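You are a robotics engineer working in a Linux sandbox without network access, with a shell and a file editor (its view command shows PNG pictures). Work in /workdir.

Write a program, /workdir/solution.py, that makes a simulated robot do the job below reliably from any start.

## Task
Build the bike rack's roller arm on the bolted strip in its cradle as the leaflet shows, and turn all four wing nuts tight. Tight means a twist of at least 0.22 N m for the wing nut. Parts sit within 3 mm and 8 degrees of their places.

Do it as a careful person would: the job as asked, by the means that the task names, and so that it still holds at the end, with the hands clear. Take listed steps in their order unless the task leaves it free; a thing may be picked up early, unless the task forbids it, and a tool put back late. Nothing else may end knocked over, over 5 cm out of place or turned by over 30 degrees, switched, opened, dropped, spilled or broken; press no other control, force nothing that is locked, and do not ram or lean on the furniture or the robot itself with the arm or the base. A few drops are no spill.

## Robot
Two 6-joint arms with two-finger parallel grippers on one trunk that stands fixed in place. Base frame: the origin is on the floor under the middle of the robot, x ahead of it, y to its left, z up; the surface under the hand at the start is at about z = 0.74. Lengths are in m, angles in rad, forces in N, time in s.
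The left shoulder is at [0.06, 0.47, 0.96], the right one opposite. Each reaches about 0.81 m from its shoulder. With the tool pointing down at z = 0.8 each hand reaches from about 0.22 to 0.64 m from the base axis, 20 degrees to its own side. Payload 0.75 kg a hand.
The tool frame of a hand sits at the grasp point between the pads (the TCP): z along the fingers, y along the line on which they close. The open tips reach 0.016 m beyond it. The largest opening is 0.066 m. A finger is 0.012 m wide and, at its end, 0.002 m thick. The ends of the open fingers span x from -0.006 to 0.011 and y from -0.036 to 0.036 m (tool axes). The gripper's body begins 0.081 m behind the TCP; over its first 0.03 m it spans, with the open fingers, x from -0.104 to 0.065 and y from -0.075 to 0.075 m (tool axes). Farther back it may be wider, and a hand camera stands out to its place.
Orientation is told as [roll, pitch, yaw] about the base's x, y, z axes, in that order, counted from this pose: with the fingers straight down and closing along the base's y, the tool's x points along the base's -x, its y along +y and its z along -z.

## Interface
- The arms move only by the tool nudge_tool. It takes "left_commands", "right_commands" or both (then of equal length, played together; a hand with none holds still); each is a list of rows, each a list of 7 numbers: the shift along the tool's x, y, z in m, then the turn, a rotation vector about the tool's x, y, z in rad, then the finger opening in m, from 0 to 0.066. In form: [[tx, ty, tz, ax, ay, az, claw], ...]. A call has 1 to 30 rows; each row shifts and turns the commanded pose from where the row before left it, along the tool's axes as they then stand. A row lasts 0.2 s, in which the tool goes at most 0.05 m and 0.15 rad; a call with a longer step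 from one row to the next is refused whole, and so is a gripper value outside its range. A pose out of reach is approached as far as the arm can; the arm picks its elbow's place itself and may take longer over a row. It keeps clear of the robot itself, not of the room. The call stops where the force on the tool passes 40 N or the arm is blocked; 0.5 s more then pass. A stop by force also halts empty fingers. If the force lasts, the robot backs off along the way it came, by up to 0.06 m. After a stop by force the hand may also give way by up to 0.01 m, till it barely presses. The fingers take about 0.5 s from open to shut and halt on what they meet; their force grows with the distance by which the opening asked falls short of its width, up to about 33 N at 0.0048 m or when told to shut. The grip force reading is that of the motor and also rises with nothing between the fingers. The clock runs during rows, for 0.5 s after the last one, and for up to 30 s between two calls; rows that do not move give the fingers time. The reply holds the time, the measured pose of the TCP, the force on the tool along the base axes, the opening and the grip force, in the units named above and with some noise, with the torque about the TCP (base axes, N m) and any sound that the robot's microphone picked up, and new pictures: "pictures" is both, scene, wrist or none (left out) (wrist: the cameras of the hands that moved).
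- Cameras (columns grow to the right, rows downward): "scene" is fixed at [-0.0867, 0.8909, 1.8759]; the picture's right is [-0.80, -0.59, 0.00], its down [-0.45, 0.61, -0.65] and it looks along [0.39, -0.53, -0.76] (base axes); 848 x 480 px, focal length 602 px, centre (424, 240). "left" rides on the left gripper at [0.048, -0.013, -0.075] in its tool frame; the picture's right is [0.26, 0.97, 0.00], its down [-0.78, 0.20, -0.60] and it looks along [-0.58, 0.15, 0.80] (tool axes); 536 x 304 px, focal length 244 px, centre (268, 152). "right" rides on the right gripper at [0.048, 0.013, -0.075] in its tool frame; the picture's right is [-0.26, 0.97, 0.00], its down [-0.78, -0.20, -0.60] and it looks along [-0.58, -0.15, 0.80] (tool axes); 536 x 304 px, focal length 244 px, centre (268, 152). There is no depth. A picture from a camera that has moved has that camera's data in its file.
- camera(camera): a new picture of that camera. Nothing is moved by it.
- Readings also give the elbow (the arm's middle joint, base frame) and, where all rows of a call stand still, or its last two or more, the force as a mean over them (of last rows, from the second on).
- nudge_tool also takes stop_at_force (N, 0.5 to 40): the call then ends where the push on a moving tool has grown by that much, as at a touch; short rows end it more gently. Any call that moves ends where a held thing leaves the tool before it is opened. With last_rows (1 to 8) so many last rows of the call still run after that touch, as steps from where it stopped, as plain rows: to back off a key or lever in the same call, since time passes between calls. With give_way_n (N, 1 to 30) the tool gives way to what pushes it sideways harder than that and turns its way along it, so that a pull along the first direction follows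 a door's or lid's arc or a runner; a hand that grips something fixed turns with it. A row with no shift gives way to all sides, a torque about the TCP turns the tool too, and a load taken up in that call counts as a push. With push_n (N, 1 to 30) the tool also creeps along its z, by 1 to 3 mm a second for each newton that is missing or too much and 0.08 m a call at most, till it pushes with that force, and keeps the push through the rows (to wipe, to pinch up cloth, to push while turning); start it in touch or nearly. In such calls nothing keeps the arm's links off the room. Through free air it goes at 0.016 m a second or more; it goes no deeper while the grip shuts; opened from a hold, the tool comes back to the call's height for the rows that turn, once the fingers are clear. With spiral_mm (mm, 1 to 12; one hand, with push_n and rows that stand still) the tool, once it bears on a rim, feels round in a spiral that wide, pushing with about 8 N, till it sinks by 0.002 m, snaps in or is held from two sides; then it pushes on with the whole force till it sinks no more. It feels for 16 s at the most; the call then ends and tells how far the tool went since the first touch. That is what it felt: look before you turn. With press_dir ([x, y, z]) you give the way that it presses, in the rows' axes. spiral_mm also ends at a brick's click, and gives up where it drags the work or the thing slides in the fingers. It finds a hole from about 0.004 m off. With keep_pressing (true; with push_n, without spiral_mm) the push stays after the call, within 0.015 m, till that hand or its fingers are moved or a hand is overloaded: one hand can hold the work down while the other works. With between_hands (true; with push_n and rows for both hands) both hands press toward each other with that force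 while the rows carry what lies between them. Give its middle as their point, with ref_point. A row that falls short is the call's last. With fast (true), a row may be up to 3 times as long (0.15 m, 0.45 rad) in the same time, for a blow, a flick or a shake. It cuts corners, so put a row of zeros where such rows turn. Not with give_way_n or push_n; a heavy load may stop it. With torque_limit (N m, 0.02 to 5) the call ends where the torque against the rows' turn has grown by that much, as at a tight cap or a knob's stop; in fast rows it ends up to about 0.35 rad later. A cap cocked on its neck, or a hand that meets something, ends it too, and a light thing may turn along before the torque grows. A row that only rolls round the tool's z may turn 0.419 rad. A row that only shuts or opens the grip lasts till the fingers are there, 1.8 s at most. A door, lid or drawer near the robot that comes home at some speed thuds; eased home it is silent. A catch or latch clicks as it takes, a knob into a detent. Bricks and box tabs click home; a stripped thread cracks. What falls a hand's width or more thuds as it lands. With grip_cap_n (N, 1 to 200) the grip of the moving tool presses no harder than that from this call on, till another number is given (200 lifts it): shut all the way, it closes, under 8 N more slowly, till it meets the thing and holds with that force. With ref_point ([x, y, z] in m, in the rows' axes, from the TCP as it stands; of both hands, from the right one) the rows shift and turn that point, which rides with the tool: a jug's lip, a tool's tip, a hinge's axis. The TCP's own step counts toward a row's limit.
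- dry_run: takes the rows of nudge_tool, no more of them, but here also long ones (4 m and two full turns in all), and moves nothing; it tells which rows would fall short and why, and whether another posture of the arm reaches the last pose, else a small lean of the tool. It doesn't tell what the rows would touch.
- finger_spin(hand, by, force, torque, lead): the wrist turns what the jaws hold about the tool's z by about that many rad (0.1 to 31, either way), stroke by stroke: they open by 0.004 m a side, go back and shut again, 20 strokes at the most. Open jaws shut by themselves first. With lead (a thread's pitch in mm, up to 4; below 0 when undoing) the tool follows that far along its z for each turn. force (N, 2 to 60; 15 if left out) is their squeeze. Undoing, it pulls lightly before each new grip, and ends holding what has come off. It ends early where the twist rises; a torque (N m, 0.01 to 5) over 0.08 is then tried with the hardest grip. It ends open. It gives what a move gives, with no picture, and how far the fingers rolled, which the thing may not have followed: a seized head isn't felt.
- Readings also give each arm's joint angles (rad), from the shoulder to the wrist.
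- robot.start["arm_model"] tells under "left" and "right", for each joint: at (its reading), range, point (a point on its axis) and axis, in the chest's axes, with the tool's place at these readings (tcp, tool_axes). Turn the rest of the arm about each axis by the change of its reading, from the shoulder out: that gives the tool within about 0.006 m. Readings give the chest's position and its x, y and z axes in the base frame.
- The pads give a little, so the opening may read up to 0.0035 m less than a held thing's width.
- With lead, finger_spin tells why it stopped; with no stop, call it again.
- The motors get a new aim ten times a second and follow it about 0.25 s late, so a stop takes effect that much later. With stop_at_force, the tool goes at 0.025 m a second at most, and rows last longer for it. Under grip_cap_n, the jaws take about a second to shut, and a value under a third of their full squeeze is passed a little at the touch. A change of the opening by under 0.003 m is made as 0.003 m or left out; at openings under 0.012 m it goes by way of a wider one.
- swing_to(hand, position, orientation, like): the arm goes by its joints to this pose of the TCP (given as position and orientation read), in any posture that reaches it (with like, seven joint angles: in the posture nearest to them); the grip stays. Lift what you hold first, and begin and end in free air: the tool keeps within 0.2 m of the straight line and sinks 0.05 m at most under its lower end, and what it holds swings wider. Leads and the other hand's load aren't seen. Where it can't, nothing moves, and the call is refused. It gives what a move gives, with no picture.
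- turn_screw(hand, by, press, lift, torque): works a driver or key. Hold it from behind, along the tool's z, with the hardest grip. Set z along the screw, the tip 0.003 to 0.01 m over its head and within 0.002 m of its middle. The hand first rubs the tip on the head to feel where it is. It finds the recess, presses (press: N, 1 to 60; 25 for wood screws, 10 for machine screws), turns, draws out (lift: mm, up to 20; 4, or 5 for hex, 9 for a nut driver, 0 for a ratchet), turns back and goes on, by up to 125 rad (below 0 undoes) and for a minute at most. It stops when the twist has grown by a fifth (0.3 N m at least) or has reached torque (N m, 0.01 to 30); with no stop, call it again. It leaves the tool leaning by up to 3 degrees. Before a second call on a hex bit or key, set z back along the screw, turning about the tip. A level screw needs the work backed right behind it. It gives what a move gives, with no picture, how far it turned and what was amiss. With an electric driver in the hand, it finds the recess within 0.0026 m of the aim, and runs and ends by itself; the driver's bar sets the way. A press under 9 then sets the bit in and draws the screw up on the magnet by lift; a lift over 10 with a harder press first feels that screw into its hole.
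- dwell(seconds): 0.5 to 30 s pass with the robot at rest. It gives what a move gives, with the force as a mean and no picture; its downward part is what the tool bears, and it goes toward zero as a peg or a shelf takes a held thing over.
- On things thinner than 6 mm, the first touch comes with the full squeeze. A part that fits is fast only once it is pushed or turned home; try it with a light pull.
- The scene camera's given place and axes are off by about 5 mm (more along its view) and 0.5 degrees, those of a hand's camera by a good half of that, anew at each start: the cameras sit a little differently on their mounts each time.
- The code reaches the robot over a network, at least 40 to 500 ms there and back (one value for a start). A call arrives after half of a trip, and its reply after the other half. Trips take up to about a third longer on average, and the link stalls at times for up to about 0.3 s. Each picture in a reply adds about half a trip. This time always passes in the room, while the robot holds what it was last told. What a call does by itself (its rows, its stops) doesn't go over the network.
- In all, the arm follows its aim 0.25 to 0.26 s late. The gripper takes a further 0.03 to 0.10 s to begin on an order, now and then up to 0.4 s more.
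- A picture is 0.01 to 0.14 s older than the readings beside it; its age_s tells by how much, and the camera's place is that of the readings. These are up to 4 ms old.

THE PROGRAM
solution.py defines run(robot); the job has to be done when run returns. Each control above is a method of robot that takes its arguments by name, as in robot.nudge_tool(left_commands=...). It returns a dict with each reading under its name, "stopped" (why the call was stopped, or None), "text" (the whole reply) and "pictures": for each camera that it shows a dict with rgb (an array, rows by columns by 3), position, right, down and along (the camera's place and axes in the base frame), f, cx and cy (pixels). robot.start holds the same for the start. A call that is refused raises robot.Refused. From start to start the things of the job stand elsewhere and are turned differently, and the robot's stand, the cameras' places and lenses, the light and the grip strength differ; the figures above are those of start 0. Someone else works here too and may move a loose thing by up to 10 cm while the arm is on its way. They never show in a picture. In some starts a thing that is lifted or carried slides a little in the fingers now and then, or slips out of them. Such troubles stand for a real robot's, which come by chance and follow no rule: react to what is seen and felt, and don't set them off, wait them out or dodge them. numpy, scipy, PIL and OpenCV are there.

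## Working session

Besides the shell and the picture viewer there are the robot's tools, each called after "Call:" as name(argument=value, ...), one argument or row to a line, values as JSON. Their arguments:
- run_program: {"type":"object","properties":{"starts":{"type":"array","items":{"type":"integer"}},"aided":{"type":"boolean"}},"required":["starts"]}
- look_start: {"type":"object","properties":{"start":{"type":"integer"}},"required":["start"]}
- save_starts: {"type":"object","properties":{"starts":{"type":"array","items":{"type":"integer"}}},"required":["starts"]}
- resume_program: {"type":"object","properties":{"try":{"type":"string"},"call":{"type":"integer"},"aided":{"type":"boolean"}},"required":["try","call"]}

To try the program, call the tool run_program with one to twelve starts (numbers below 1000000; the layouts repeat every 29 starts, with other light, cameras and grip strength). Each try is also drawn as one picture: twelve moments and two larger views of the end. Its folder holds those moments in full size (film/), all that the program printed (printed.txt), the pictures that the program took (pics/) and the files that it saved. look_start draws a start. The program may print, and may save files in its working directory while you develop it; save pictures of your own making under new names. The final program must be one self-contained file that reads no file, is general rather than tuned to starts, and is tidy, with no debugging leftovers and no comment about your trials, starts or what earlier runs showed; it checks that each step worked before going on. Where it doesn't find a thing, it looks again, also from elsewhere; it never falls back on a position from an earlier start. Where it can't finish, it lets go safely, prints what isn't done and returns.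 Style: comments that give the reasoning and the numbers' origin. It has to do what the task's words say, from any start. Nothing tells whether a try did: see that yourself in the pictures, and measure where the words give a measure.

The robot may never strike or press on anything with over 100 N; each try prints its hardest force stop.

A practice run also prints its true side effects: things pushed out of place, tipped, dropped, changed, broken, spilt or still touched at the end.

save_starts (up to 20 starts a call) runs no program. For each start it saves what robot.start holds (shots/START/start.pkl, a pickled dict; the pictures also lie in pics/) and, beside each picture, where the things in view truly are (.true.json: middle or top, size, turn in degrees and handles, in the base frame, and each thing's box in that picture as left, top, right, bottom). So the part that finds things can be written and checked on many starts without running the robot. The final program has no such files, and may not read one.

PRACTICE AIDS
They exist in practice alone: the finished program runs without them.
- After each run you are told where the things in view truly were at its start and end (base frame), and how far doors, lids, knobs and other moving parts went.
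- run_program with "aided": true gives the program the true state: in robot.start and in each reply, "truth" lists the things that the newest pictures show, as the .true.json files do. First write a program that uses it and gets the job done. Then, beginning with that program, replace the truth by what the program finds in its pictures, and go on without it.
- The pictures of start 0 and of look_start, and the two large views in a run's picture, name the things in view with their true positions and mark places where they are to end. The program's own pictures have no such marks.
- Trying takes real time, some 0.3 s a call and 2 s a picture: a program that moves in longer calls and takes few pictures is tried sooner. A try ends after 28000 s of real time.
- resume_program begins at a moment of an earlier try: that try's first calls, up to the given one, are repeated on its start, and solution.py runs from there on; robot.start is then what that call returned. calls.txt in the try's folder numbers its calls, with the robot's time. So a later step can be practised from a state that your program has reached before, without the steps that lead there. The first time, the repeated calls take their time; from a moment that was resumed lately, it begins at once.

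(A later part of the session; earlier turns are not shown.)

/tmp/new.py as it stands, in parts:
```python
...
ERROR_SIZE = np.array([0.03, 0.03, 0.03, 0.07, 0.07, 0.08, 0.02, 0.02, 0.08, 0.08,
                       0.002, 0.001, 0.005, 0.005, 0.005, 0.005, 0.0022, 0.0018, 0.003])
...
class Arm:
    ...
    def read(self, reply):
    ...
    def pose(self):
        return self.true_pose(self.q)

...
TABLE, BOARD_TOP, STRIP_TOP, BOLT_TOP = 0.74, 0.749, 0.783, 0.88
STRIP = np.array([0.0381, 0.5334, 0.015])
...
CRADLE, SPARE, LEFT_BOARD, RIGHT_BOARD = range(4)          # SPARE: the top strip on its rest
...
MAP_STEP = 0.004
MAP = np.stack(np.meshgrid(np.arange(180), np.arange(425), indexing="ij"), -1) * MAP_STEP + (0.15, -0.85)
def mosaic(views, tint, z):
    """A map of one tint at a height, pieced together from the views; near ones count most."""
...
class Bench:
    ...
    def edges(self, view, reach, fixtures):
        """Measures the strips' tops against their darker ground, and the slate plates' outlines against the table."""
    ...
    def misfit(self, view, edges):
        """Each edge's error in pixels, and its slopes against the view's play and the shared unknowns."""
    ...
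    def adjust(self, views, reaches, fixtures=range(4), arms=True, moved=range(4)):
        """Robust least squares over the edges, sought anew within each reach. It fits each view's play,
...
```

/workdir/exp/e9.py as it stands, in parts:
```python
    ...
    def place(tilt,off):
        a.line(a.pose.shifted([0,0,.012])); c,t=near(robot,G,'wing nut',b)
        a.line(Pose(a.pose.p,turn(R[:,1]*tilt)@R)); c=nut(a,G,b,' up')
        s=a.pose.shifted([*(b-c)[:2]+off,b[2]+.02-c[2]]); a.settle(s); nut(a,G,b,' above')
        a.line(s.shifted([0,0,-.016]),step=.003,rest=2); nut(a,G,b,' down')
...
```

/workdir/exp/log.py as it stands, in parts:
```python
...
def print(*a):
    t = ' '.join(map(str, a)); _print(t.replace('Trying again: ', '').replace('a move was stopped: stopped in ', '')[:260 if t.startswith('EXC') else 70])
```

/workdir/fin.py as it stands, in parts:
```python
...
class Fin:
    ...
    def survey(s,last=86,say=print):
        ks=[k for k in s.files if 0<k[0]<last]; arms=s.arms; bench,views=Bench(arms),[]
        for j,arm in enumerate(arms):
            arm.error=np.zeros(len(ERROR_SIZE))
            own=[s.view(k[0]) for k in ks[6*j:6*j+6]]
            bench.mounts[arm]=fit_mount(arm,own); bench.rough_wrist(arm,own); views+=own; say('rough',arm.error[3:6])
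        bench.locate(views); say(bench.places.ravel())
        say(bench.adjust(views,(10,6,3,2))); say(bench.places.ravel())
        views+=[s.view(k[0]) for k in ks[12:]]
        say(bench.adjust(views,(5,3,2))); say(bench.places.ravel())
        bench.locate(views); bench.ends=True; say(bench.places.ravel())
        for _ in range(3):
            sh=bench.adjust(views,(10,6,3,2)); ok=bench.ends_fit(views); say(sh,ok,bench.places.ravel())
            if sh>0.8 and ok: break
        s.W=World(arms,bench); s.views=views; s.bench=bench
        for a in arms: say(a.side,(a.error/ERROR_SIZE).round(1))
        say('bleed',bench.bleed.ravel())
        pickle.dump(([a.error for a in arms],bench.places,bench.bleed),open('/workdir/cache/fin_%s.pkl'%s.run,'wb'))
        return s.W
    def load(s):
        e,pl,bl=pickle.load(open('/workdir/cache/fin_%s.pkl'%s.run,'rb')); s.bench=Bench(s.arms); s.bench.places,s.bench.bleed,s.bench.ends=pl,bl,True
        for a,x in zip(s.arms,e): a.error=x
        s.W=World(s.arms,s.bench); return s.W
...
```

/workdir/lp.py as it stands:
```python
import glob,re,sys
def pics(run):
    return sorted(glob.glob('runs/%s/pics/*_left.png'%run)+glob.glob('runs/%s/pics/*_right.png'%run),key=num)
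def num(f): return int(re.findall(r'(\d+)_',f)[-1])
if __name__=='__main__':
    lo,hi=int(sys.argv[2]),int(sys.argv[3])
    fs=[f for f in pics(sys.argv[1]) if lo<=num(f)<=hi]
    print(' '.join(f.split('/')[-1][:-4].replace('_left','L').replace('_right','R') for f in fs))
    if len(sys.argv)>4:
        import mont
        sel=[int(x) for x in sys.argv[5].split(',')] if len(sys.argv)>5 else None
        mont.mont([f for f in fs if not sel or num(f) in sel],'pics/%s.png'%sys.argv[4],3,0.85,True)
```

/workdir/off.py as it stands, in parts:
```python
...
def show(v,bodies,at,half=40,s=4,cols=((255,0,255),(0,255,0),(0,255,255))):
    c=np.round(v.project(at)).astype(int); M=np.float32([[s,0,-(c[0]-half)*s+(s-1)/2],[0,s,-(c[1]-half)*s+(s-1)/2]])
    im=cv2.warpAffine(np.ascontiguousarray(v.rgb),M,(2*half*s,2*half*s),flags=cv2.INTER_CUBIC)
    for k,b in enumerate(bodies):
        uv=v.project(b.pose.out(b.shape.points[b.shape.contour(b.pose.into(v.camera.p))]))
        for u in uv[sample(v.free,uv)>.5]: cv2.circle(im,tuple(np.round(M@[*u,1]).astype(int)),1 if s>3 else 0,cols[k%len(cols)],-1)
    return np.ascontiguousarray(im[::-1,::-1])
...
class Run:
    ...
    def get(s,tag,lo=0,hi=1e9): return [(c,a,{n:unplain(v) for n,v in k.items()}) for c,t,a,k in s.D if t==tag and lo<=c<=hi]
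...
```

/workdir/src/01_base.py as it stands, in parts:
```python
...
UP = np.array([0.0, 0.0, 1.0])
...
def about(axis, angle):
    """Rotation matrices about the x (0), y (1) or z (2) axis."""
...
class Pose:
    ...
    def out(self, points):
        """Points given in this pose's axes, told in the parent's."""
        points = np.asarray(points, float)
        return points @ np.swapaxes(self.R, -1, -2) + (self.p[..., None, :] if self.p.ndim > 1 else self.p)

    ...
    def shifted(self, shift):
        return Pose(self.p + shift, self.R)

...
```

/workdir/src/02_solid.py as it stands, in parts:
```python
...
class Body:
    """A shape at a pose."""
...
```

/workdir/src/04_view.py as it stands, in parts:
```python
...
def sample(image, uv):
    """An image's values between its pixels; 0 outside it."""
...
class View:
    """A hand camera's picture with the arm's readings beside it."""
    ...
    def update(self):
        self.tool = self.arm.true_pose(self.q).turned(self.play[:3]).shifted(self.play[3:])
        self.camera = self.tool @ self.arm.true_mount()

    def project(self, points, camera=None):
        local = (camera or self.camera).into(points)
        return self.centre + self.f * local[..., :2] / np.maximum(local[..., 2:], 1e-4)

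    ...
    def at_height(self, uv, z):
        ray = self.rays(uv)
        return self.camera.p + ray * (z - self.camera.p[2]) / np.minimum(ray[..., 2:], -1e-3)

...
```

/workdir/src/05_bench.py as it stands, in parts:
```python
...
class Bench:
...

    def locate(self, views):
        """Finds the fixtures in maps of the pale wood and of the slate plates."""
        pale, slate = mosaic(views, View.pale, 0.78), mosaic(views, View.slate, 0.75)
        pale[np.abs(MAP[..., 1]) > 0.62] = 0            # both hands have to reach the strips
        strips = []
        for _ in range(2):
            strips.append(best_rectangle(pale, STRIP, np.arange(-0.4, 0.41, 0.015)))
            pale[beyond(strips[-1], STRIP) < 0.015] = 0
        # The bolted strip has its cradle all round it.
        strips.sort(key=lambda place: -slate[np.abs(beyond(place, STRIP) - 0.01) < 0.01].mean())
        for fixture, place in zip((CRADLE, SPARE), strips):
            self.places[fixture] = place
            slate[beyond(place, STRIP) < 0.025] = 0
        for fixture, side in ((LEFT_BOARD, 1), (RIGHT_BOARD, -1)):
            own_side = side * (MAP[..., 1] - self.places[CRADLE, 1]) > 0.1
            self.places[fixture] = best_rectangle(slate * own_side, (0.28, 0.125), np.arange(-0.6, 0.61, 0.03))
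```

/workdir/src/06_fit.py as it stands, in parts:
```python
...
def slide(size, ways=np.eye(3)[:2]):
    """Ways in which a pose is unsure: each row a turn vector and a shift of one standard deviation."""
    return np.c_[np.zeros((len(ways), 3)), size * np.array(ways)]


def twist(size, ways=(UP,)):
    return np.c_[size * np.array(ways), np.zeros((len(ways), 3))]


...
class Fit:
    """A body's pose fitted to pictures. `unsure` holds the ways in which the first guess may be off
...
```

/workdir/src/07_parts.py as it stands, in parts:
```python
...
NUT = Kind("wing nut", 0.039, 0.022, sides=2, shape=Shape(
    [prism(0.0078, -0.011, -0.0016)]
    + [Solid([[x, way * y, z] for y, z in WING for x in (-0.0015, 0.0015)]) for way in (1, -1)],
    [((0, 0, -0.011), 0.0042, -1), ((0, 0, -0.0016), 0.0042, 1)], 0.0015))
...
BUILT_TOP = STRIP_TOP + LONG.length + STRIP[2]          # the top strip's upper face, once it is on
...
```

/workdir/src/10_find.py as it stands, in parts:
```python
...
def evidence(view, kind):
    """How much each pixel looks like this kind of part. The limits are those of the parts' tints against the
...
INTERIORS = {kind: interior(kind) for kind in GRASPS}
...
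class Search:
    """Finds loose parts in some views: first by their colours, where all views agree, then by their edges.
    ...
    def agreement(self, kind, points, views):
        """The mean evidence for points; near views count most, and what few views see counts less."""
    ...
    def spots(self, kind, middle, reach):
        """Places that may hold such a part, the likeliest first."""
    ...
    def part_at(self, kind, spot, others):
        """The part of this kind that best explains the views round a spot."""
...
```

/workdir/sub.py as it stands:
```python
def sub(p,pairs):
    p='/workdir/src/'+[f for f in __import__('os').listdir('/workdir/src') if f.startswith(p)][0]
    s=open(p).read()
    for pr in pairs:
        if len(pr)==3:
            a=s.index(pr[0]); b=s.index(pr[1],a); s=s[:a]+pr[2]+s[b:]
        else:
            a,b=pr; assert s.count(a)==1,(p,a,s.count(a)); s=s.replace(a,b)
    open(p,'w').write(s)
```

View /workdir/pics/v.png

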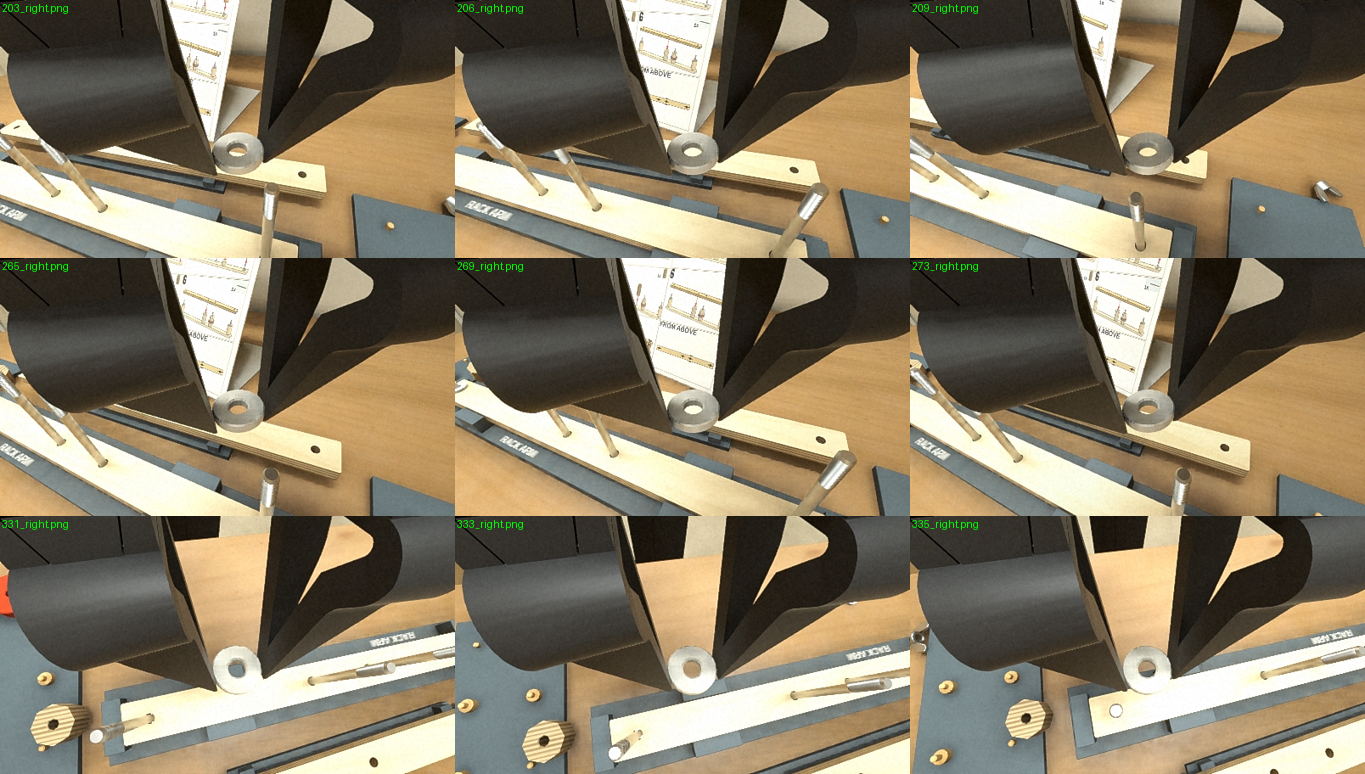

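```bash
cd /workdir; cat > e1.py <<'E'
from sub import sub
sub('05',[('''    def locate(self, views):
''','''    def rough_azimuths(self, views):
        """A first guess at the offsets of both arms' first joints: those at which they see the strips in one place."""
        angles, maps = np.linspace(-0.08, 0.08, 33), []
        for arm in self.arms:
            pale = mosaic([view for view in views if view.arm is arm], View.pale, 0.78).astype(np.float32)
            pivot = arm.shoulder[:2]
            cells = [((MAP - pivot) @ about(2, angle)[:2, :2] + pivot - MAP[0, 0]) / MAP_STEP for angle in angles]
            maps.append(np.array([sample(pale, cell[..., ::-1]).ravel() for cell in cells]))
        overlap = maps[0] @ maps[1].T
        doubt = 0.01 * (angles / ERROR_SIZE[0]) ** 2
        best = np.unravel_index((overlap / overlap.max() - doubt - doubt[:, None]).argmax(), overlap.shape)
        for arm, angle in zip(self.arms, angles[list(best)]):
            arm.error[0] += angle
        for view in views:
            view.update()

    def locate(self, views):
''')])
sub('10',[('''    bench.locate(views)
    bench.adjust(views, (10, 6, 3, 2))
''','''    bench.rough_azimuths(views)
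    bench.locate(views)
    bench.adjust(views, (10, 6, 3, 2))
''')])
E
python3 e1.py; grep -n "^def sample" -A10 src/0*.py; python3 - <<'E'
s=open('fin.py').read()
s=s.replace("        bench.locate(views); say(bench.places.ravel())\n        say(bench.adjust(views,(10","        if not os.environ.get('OLD'): bench.rough_azimuths(views)\n        say('az',[a.error[0].round(3) for a in arms]); bench.locate(views); say(bench.places.ravel())\n        say(bench.adjust(views,(10")
s=s.replace("        say('bleed'","""        for a in arms:
            own=[v for v in views if v.arm is a]; E=[bench.edges(v,10,[CRADLE,SPARE]) for v in own]; er=np.concatenate([bench.misfit(v,e)[0] for v,e in zip(own,E)]); E=np.vstack(E)
            say('cnt',a.side,[(int(((E[:,0]==f)&(E[:,1]==k)).sum()),round(float((np.abs(er[(E[:,0]==f)&(E[:,1]==k)])<1).mean()),2)) for f,k in ((0,0),(0,1),(1,0))])
        say('bleed'""")
open('fin.py','w').write(s)
E
(python3 fin.py 046_start149 046_start158 046_start155 > /tmp/a.txt 2>&1 & (OLD=1 python3 fin.py 046_start149;  python3 fin.py 046_start148 046_start149) > /tmp/b.txt 2>&1 &) ; python3 lp.py 046_start148 570 720 v 582,595,597,599,601,605,606,610,611,633,644,655,666,677,679,685,686,690,691,701,702; python3 lp.py 046_start155 1330 1700 w 1337,1354,1370,1387,1534,1539,1552,1564,1578,1604,1619,1641;  python3 lp.py 046_start158 1030 1480 x 1046,1054,1058,1074,1095,1127,1134,1149,1158,1167,1174,1358,1437,1444,1460,1468,1473,1476 >/dev/null
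```

```text
src/04_view.py:33:def sample(image, uv):
src/04_view.py-34-    """An image's values between its pixels; 0 outside it."""
src/04_view.py-35-    uv = np.asarray(uv, np.float32)
src/04_view.py-36-    flat = uv.reshape(-1, 2)
src/04_view.py-37-    rows = -(-len(flat) // 256)         # OpenCV wants the places in rows of limited length
src/04_view.py-38-    grid = np.full((max(rows, 1) * 256, 2), -9, np.float32)
src/04_view.py-39-    grid[:len(flat)] = np.clip(flat, -9, 9999)
src/04_view.py-40-    got = cv2.remap(image, grid.reshape(-1, 256, 2), None, cv2.INTER_LINEAR, borderMode=cv2.BORDER_CONSTANT)
src/04_view.py-41-    got = got.reshape((-1,) + image.shape[2:])[:len(flat)].reshape(uv.shape[:-1] + image.shape[2:])
src/04_view.py-42-    return got / np.float32(65535) if image.dtype == np.uint16 else got
src/04_view.py-43-
571L 582R 595L 597R 599L 601R 605L 606R 610L 611R 633L 636L 639L 644R 648R 651R 655L 666R 677L 679R 685L 686R 690L 691R 701L 702R 707R 710R 717L
1337R 1340R 1343R 1346R 1349R 1354R 1370R 1373R 1376R 1379R 1382R 1387R 1390R 1393R 1396R 1399R 1405L 1408L 1411L 1414L 1417L 1420L 1423L 1426L 1429L 1432L 1435L 1438L 1441L 1444L 1448L 1451L 1454L 1457L 1460L 1465L 1470R 1473R 1476R 1479R 1482R 1485R 1488R 1491R 1494R 1497R 1500R 1504R 1507R 1510R 1513R 1516R 1519R 1522R 1525R 1528R 1534R 1539R 1552R 1564R 1578R 1590R 1593R 1604R 1607R 1619R 1625R 1631R 1635R 1641R 1655R 1661R 1673R 1685R 1698R
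```

View /workdir/pics/v.png

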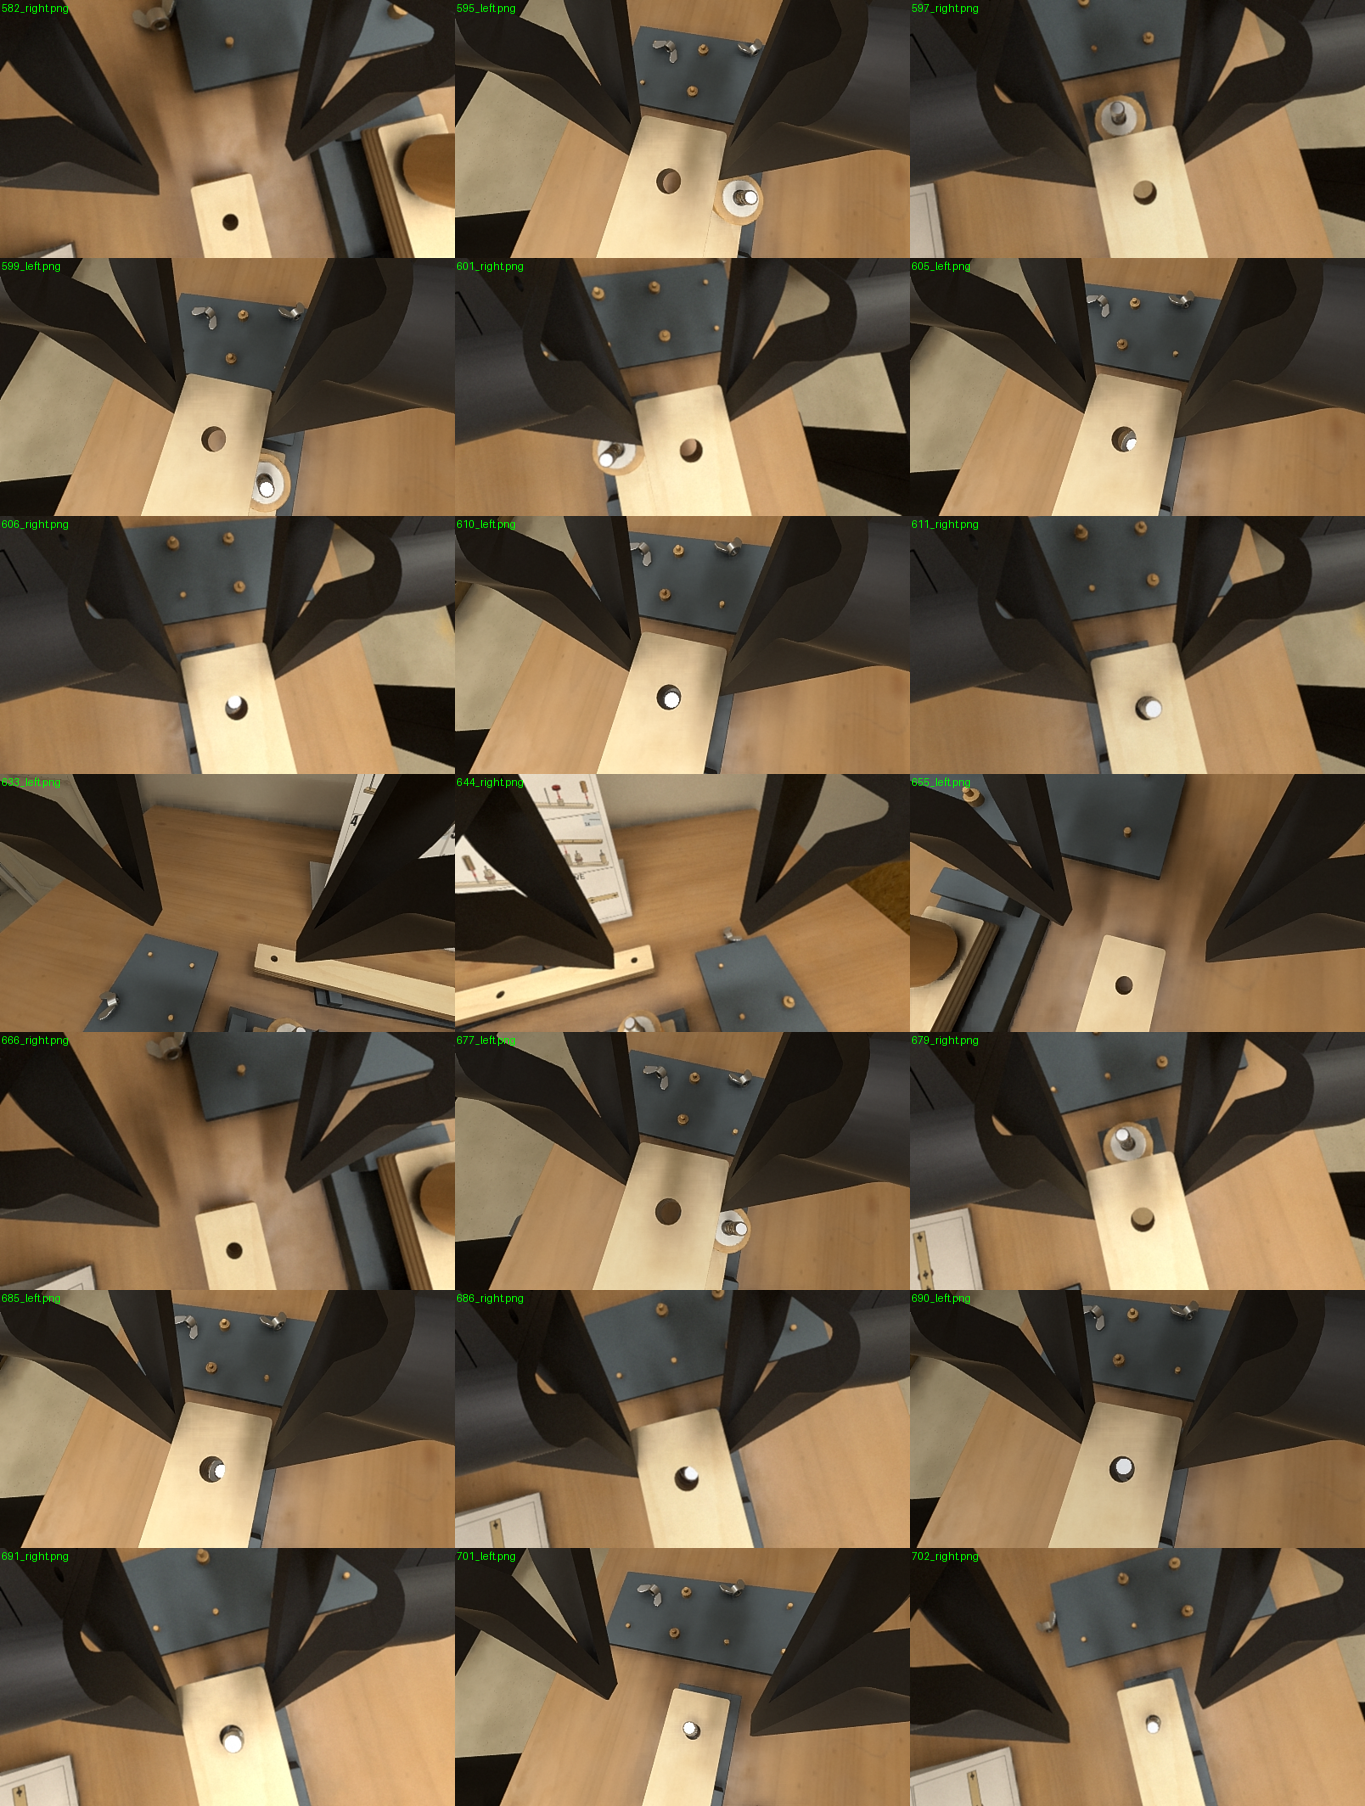

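View /workdir/pics/w.png

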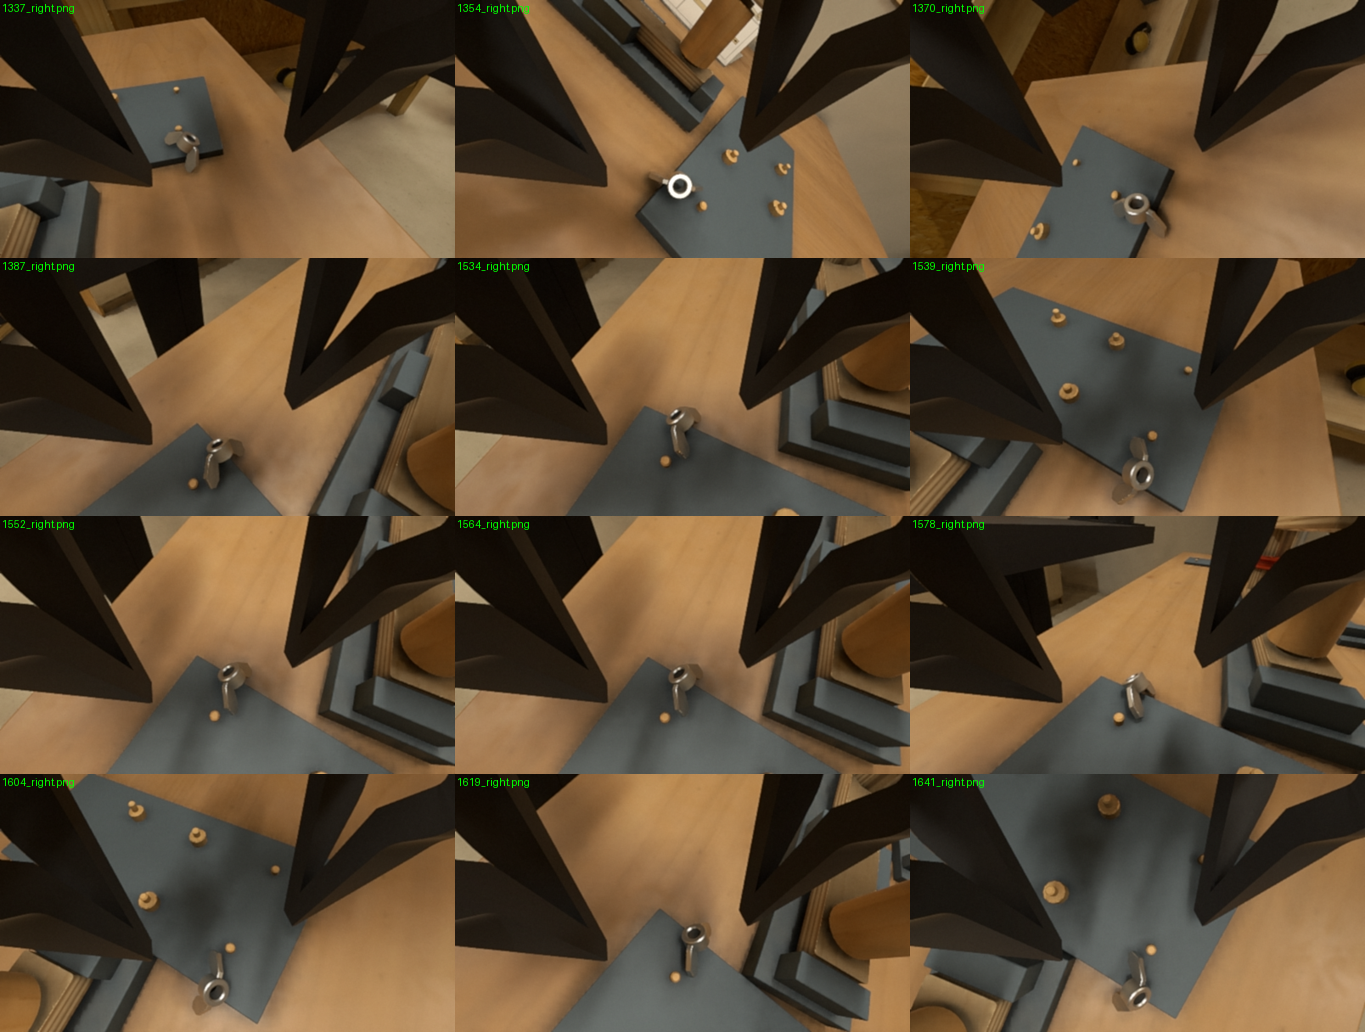

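View /workdir/pics/x.png

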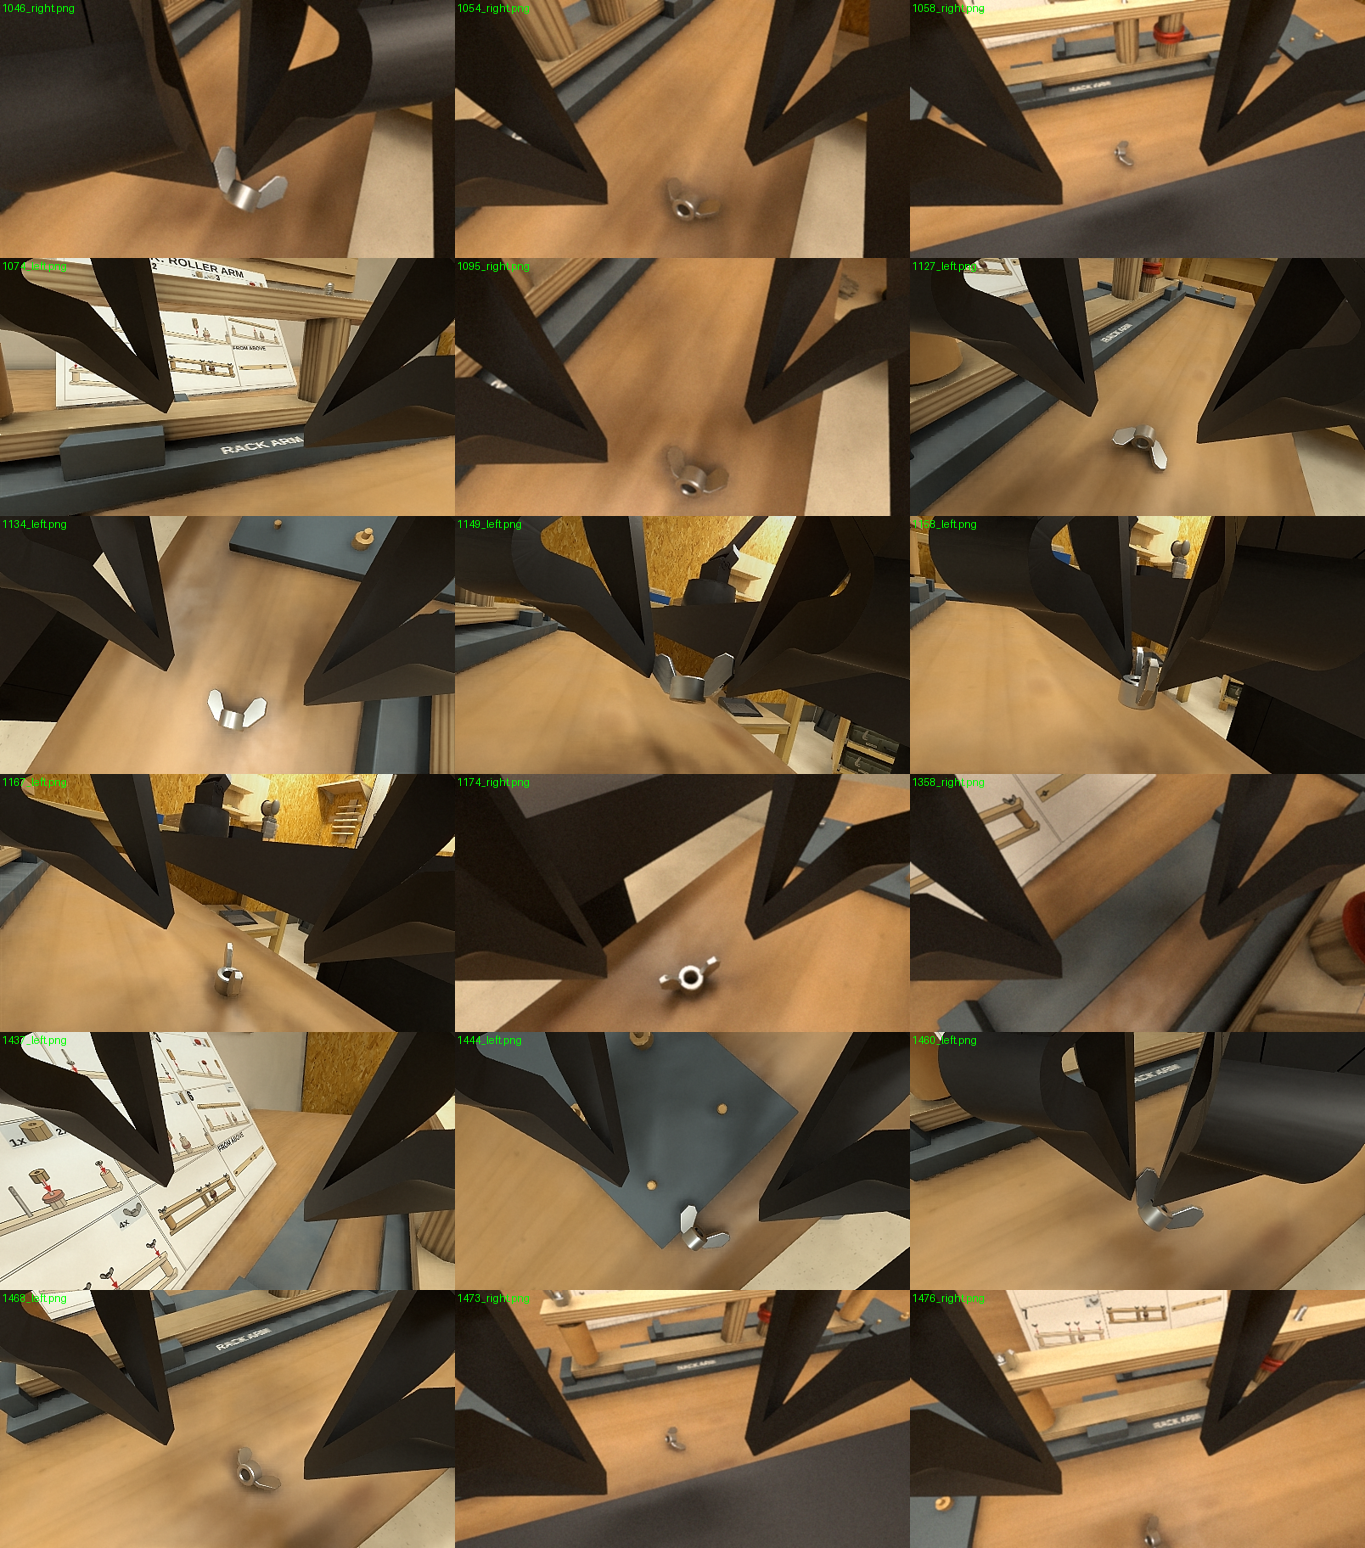

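```bash
cd /workdir; cat /tmp/a.txt /tmp/b.txt | grep -v "^rough\|bleed"; cat > t127.py <<'E'
from fin import *
F=Fin('046_start158'); W=F.load(); W.top_strip.pose=W.bolted.pose.shifted((BUILT_TOP-STRIP[2]/2)*UP); W.strip_on=True
ims=[]
for c,uv in ((1054,(270,243)),(1095,(272,258)),(1468,(292,222)),(1473,(255,177)),(1476,(283,290)),(1058,(250,178))):
    v=F.view(c); uv=np.array([535-uv[0],303-uv[1]],float); p=v.at_height(uv[None],TABLE+0.007)[0]
    S=Search(W,[v]); e=evidence(v,NUT)
    part=S.part_at(NUT,p,[])
    fit=Fit(part,[v],[slide(0.003), slide(0.0007, [UP]), twist(0.12), twist(0.06, np.eye(3)[:2])])
    col=S.agreement(NUT,fit.pose.out(INTERIORS[NUT]),[v]).mean()
    uvs=v.project(fit.pose.out(INTERIORS[NUT]))
    print(c,p,'score',round(part.score,2),'share',round(fit.share,2),'col',round(col,2),'blue',sample(v.blue,uvs).mean().round(2),'light',sample(v.light,uvs).mean().round(2),'z',fit.pose.z,'spots',S.spots(NUT,p,(.1,.1))[:2,:2])
    im=show(v,[Body(NUT.shape,fit.pose)],p,40,3); c0=np.round(v.project(p)).astype(int)
    cr=lambda a: cv2.resize(np.pad(a,40)[c0[1]:c0[1]+80,c0[0]:c0[0]+80],(240,240))[::-1,::-1]
    ims.append(np.vstack([show(v,[],p,40,3),im]+[np.dstack([np.clip(cr(a)*255,0,255).astype(np.uint8)]*3) for a in (e.astype(np.float32),v.blue+0.3)]))
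Image.fromarray(np.hstack(ims)).save('pics/v.png')
E
python3 t127.py; sed -n '/    def measure_tints/,/^def /p' src/04_view.py | head -40
```

```text
046_start149 87 29
az [np.float64(0.0), np.float64(0.0)]
[ 0.514  0.138  0.005  0.614  0.114  0.05   0.482  0.526  0.     0.514 -0.274 -0.06 ]
0.984172077922078
[ 0.5215  0.1574  0.0311  0.634   0.0104  0.0754  0.4841  0.5334  0.0285  0.517  -0.2813 -0.0998]
0.9589356798659124
[ 0.5255  0.1686  0.0412  0.6445 -0.0361  0.0855  0.4846  0.5395  0.0409  0.518  -0.2888 -0.1114]
[ 0.534  0.09   0.065  0.63   0.13   0.095  0.482  0.538  0.03   0.518 -0.29  -0.12 ]
0.933651714139519 True [ 0.5258  0.1107  0.0356  0.6282  0.1298  0.0794  0.4851  0.5384  0.0353  0.5108 -0.2715 -0.0691]
left [ 0.9 -0.2  0.2  0.5  0.4 -0.4  0.2  0.1  0.1  0.2  0.1  1.  -0.1 -0.2 -0.2 -0.2  1.2 -0.3  1.3]
right [-0.1  0.1 -0.  -1.3 -0.1 -0.5 -0.   0.  -0.3 -0.4 -0.1 -1.  -0.1 -0.  -0.7  0.2  0.3  2.8 -0.2]
cnt left [(1012, 0.92), (763, 0.94), (1091, 0.99)]
cnt right [(630, 0.27), (574, 0.29), (545, 0.27)]
1054 [ 0.2619 -0.1211  0.747 ] score 0.21 share 0.4 col 0.29 blue 0.25 light -0.28 z [ 0.0405 -0.9609 -0.2741] spots [[ 0.1859 -0.1691]]
1095 [ 0.265  -0.1232  0.747 ] score 0.28 share 0.35 col 0.51 blue 0.36 light -0.23 z [ 0.6765 -0.0096  0.7364] spots [[ 0.185  -0.1672]]
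1468 [ 0.2618 -0.0223  0.747 ] score 0.28 share 0.41 col 0.39 blue 0.3 light -0.32 z [0.708  0.1331 0.6936] spots []
1473 [ 0.2617 -0.0262  0.747 ] score 0.55 share 0.56 col 0.64 blue 0.43 light -0.06 z [ 0.1233 -0.8609 -0.4937] spots [[ 0.2577 -0.0262]]
1476 [ 0.2668 -0.0249  0.747 ] score 0.37 share 0.48 col 0.55 blue 0.33 light -0.22 z [-0.5257  0.4937  0.6927] spots []
1058 [ 0.2631 -0.1258  0.747 ] score 0.55 share 0.54 col 0.67 blue 0.44 light -0.09 z [ 0.0535 -0.9377 -0.3433] spots [[ 0.2551 -0.1218]]
    def measure_tints(self):
        """Log colour ratios against the table's wood, which takes out exposure and colour cast."""
        log = np.log(blur(self.rgb, 0.8) + 3)
        blue, green, light = log[..., 2] - log[..., 0], log[..., 1] - log[..., 0], log[..., 1]
        wood = (self.free > 0) & (blue > -1.3) & (blue < -0.45) & (green > -0.5) & (light > 3.5)
        if wood.sum() < 200:
            wood = self.free > 0
        wood &= blue < np.percentile(blue[wood], 25) + 0.15
        blue, green, light = (x - np.median(x[wood]) for x in (blue, green, light))
        # Along the table's own grain and shading, green rises by 0.42 of blue.
        return blue, green - 0.42 * blue, light

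    def slate(self):
        return ramp(self.blue, 0.45, 0.75) * ramp(-self.light, -0.35, -0.15)

    def pale(self):
        return ramp(self.light, 0.22, 0.4) * ramp(self.blue, 0.14, 0.27) * ramp(-self.blue, -0.72, -0.6)


def look(arm):
```

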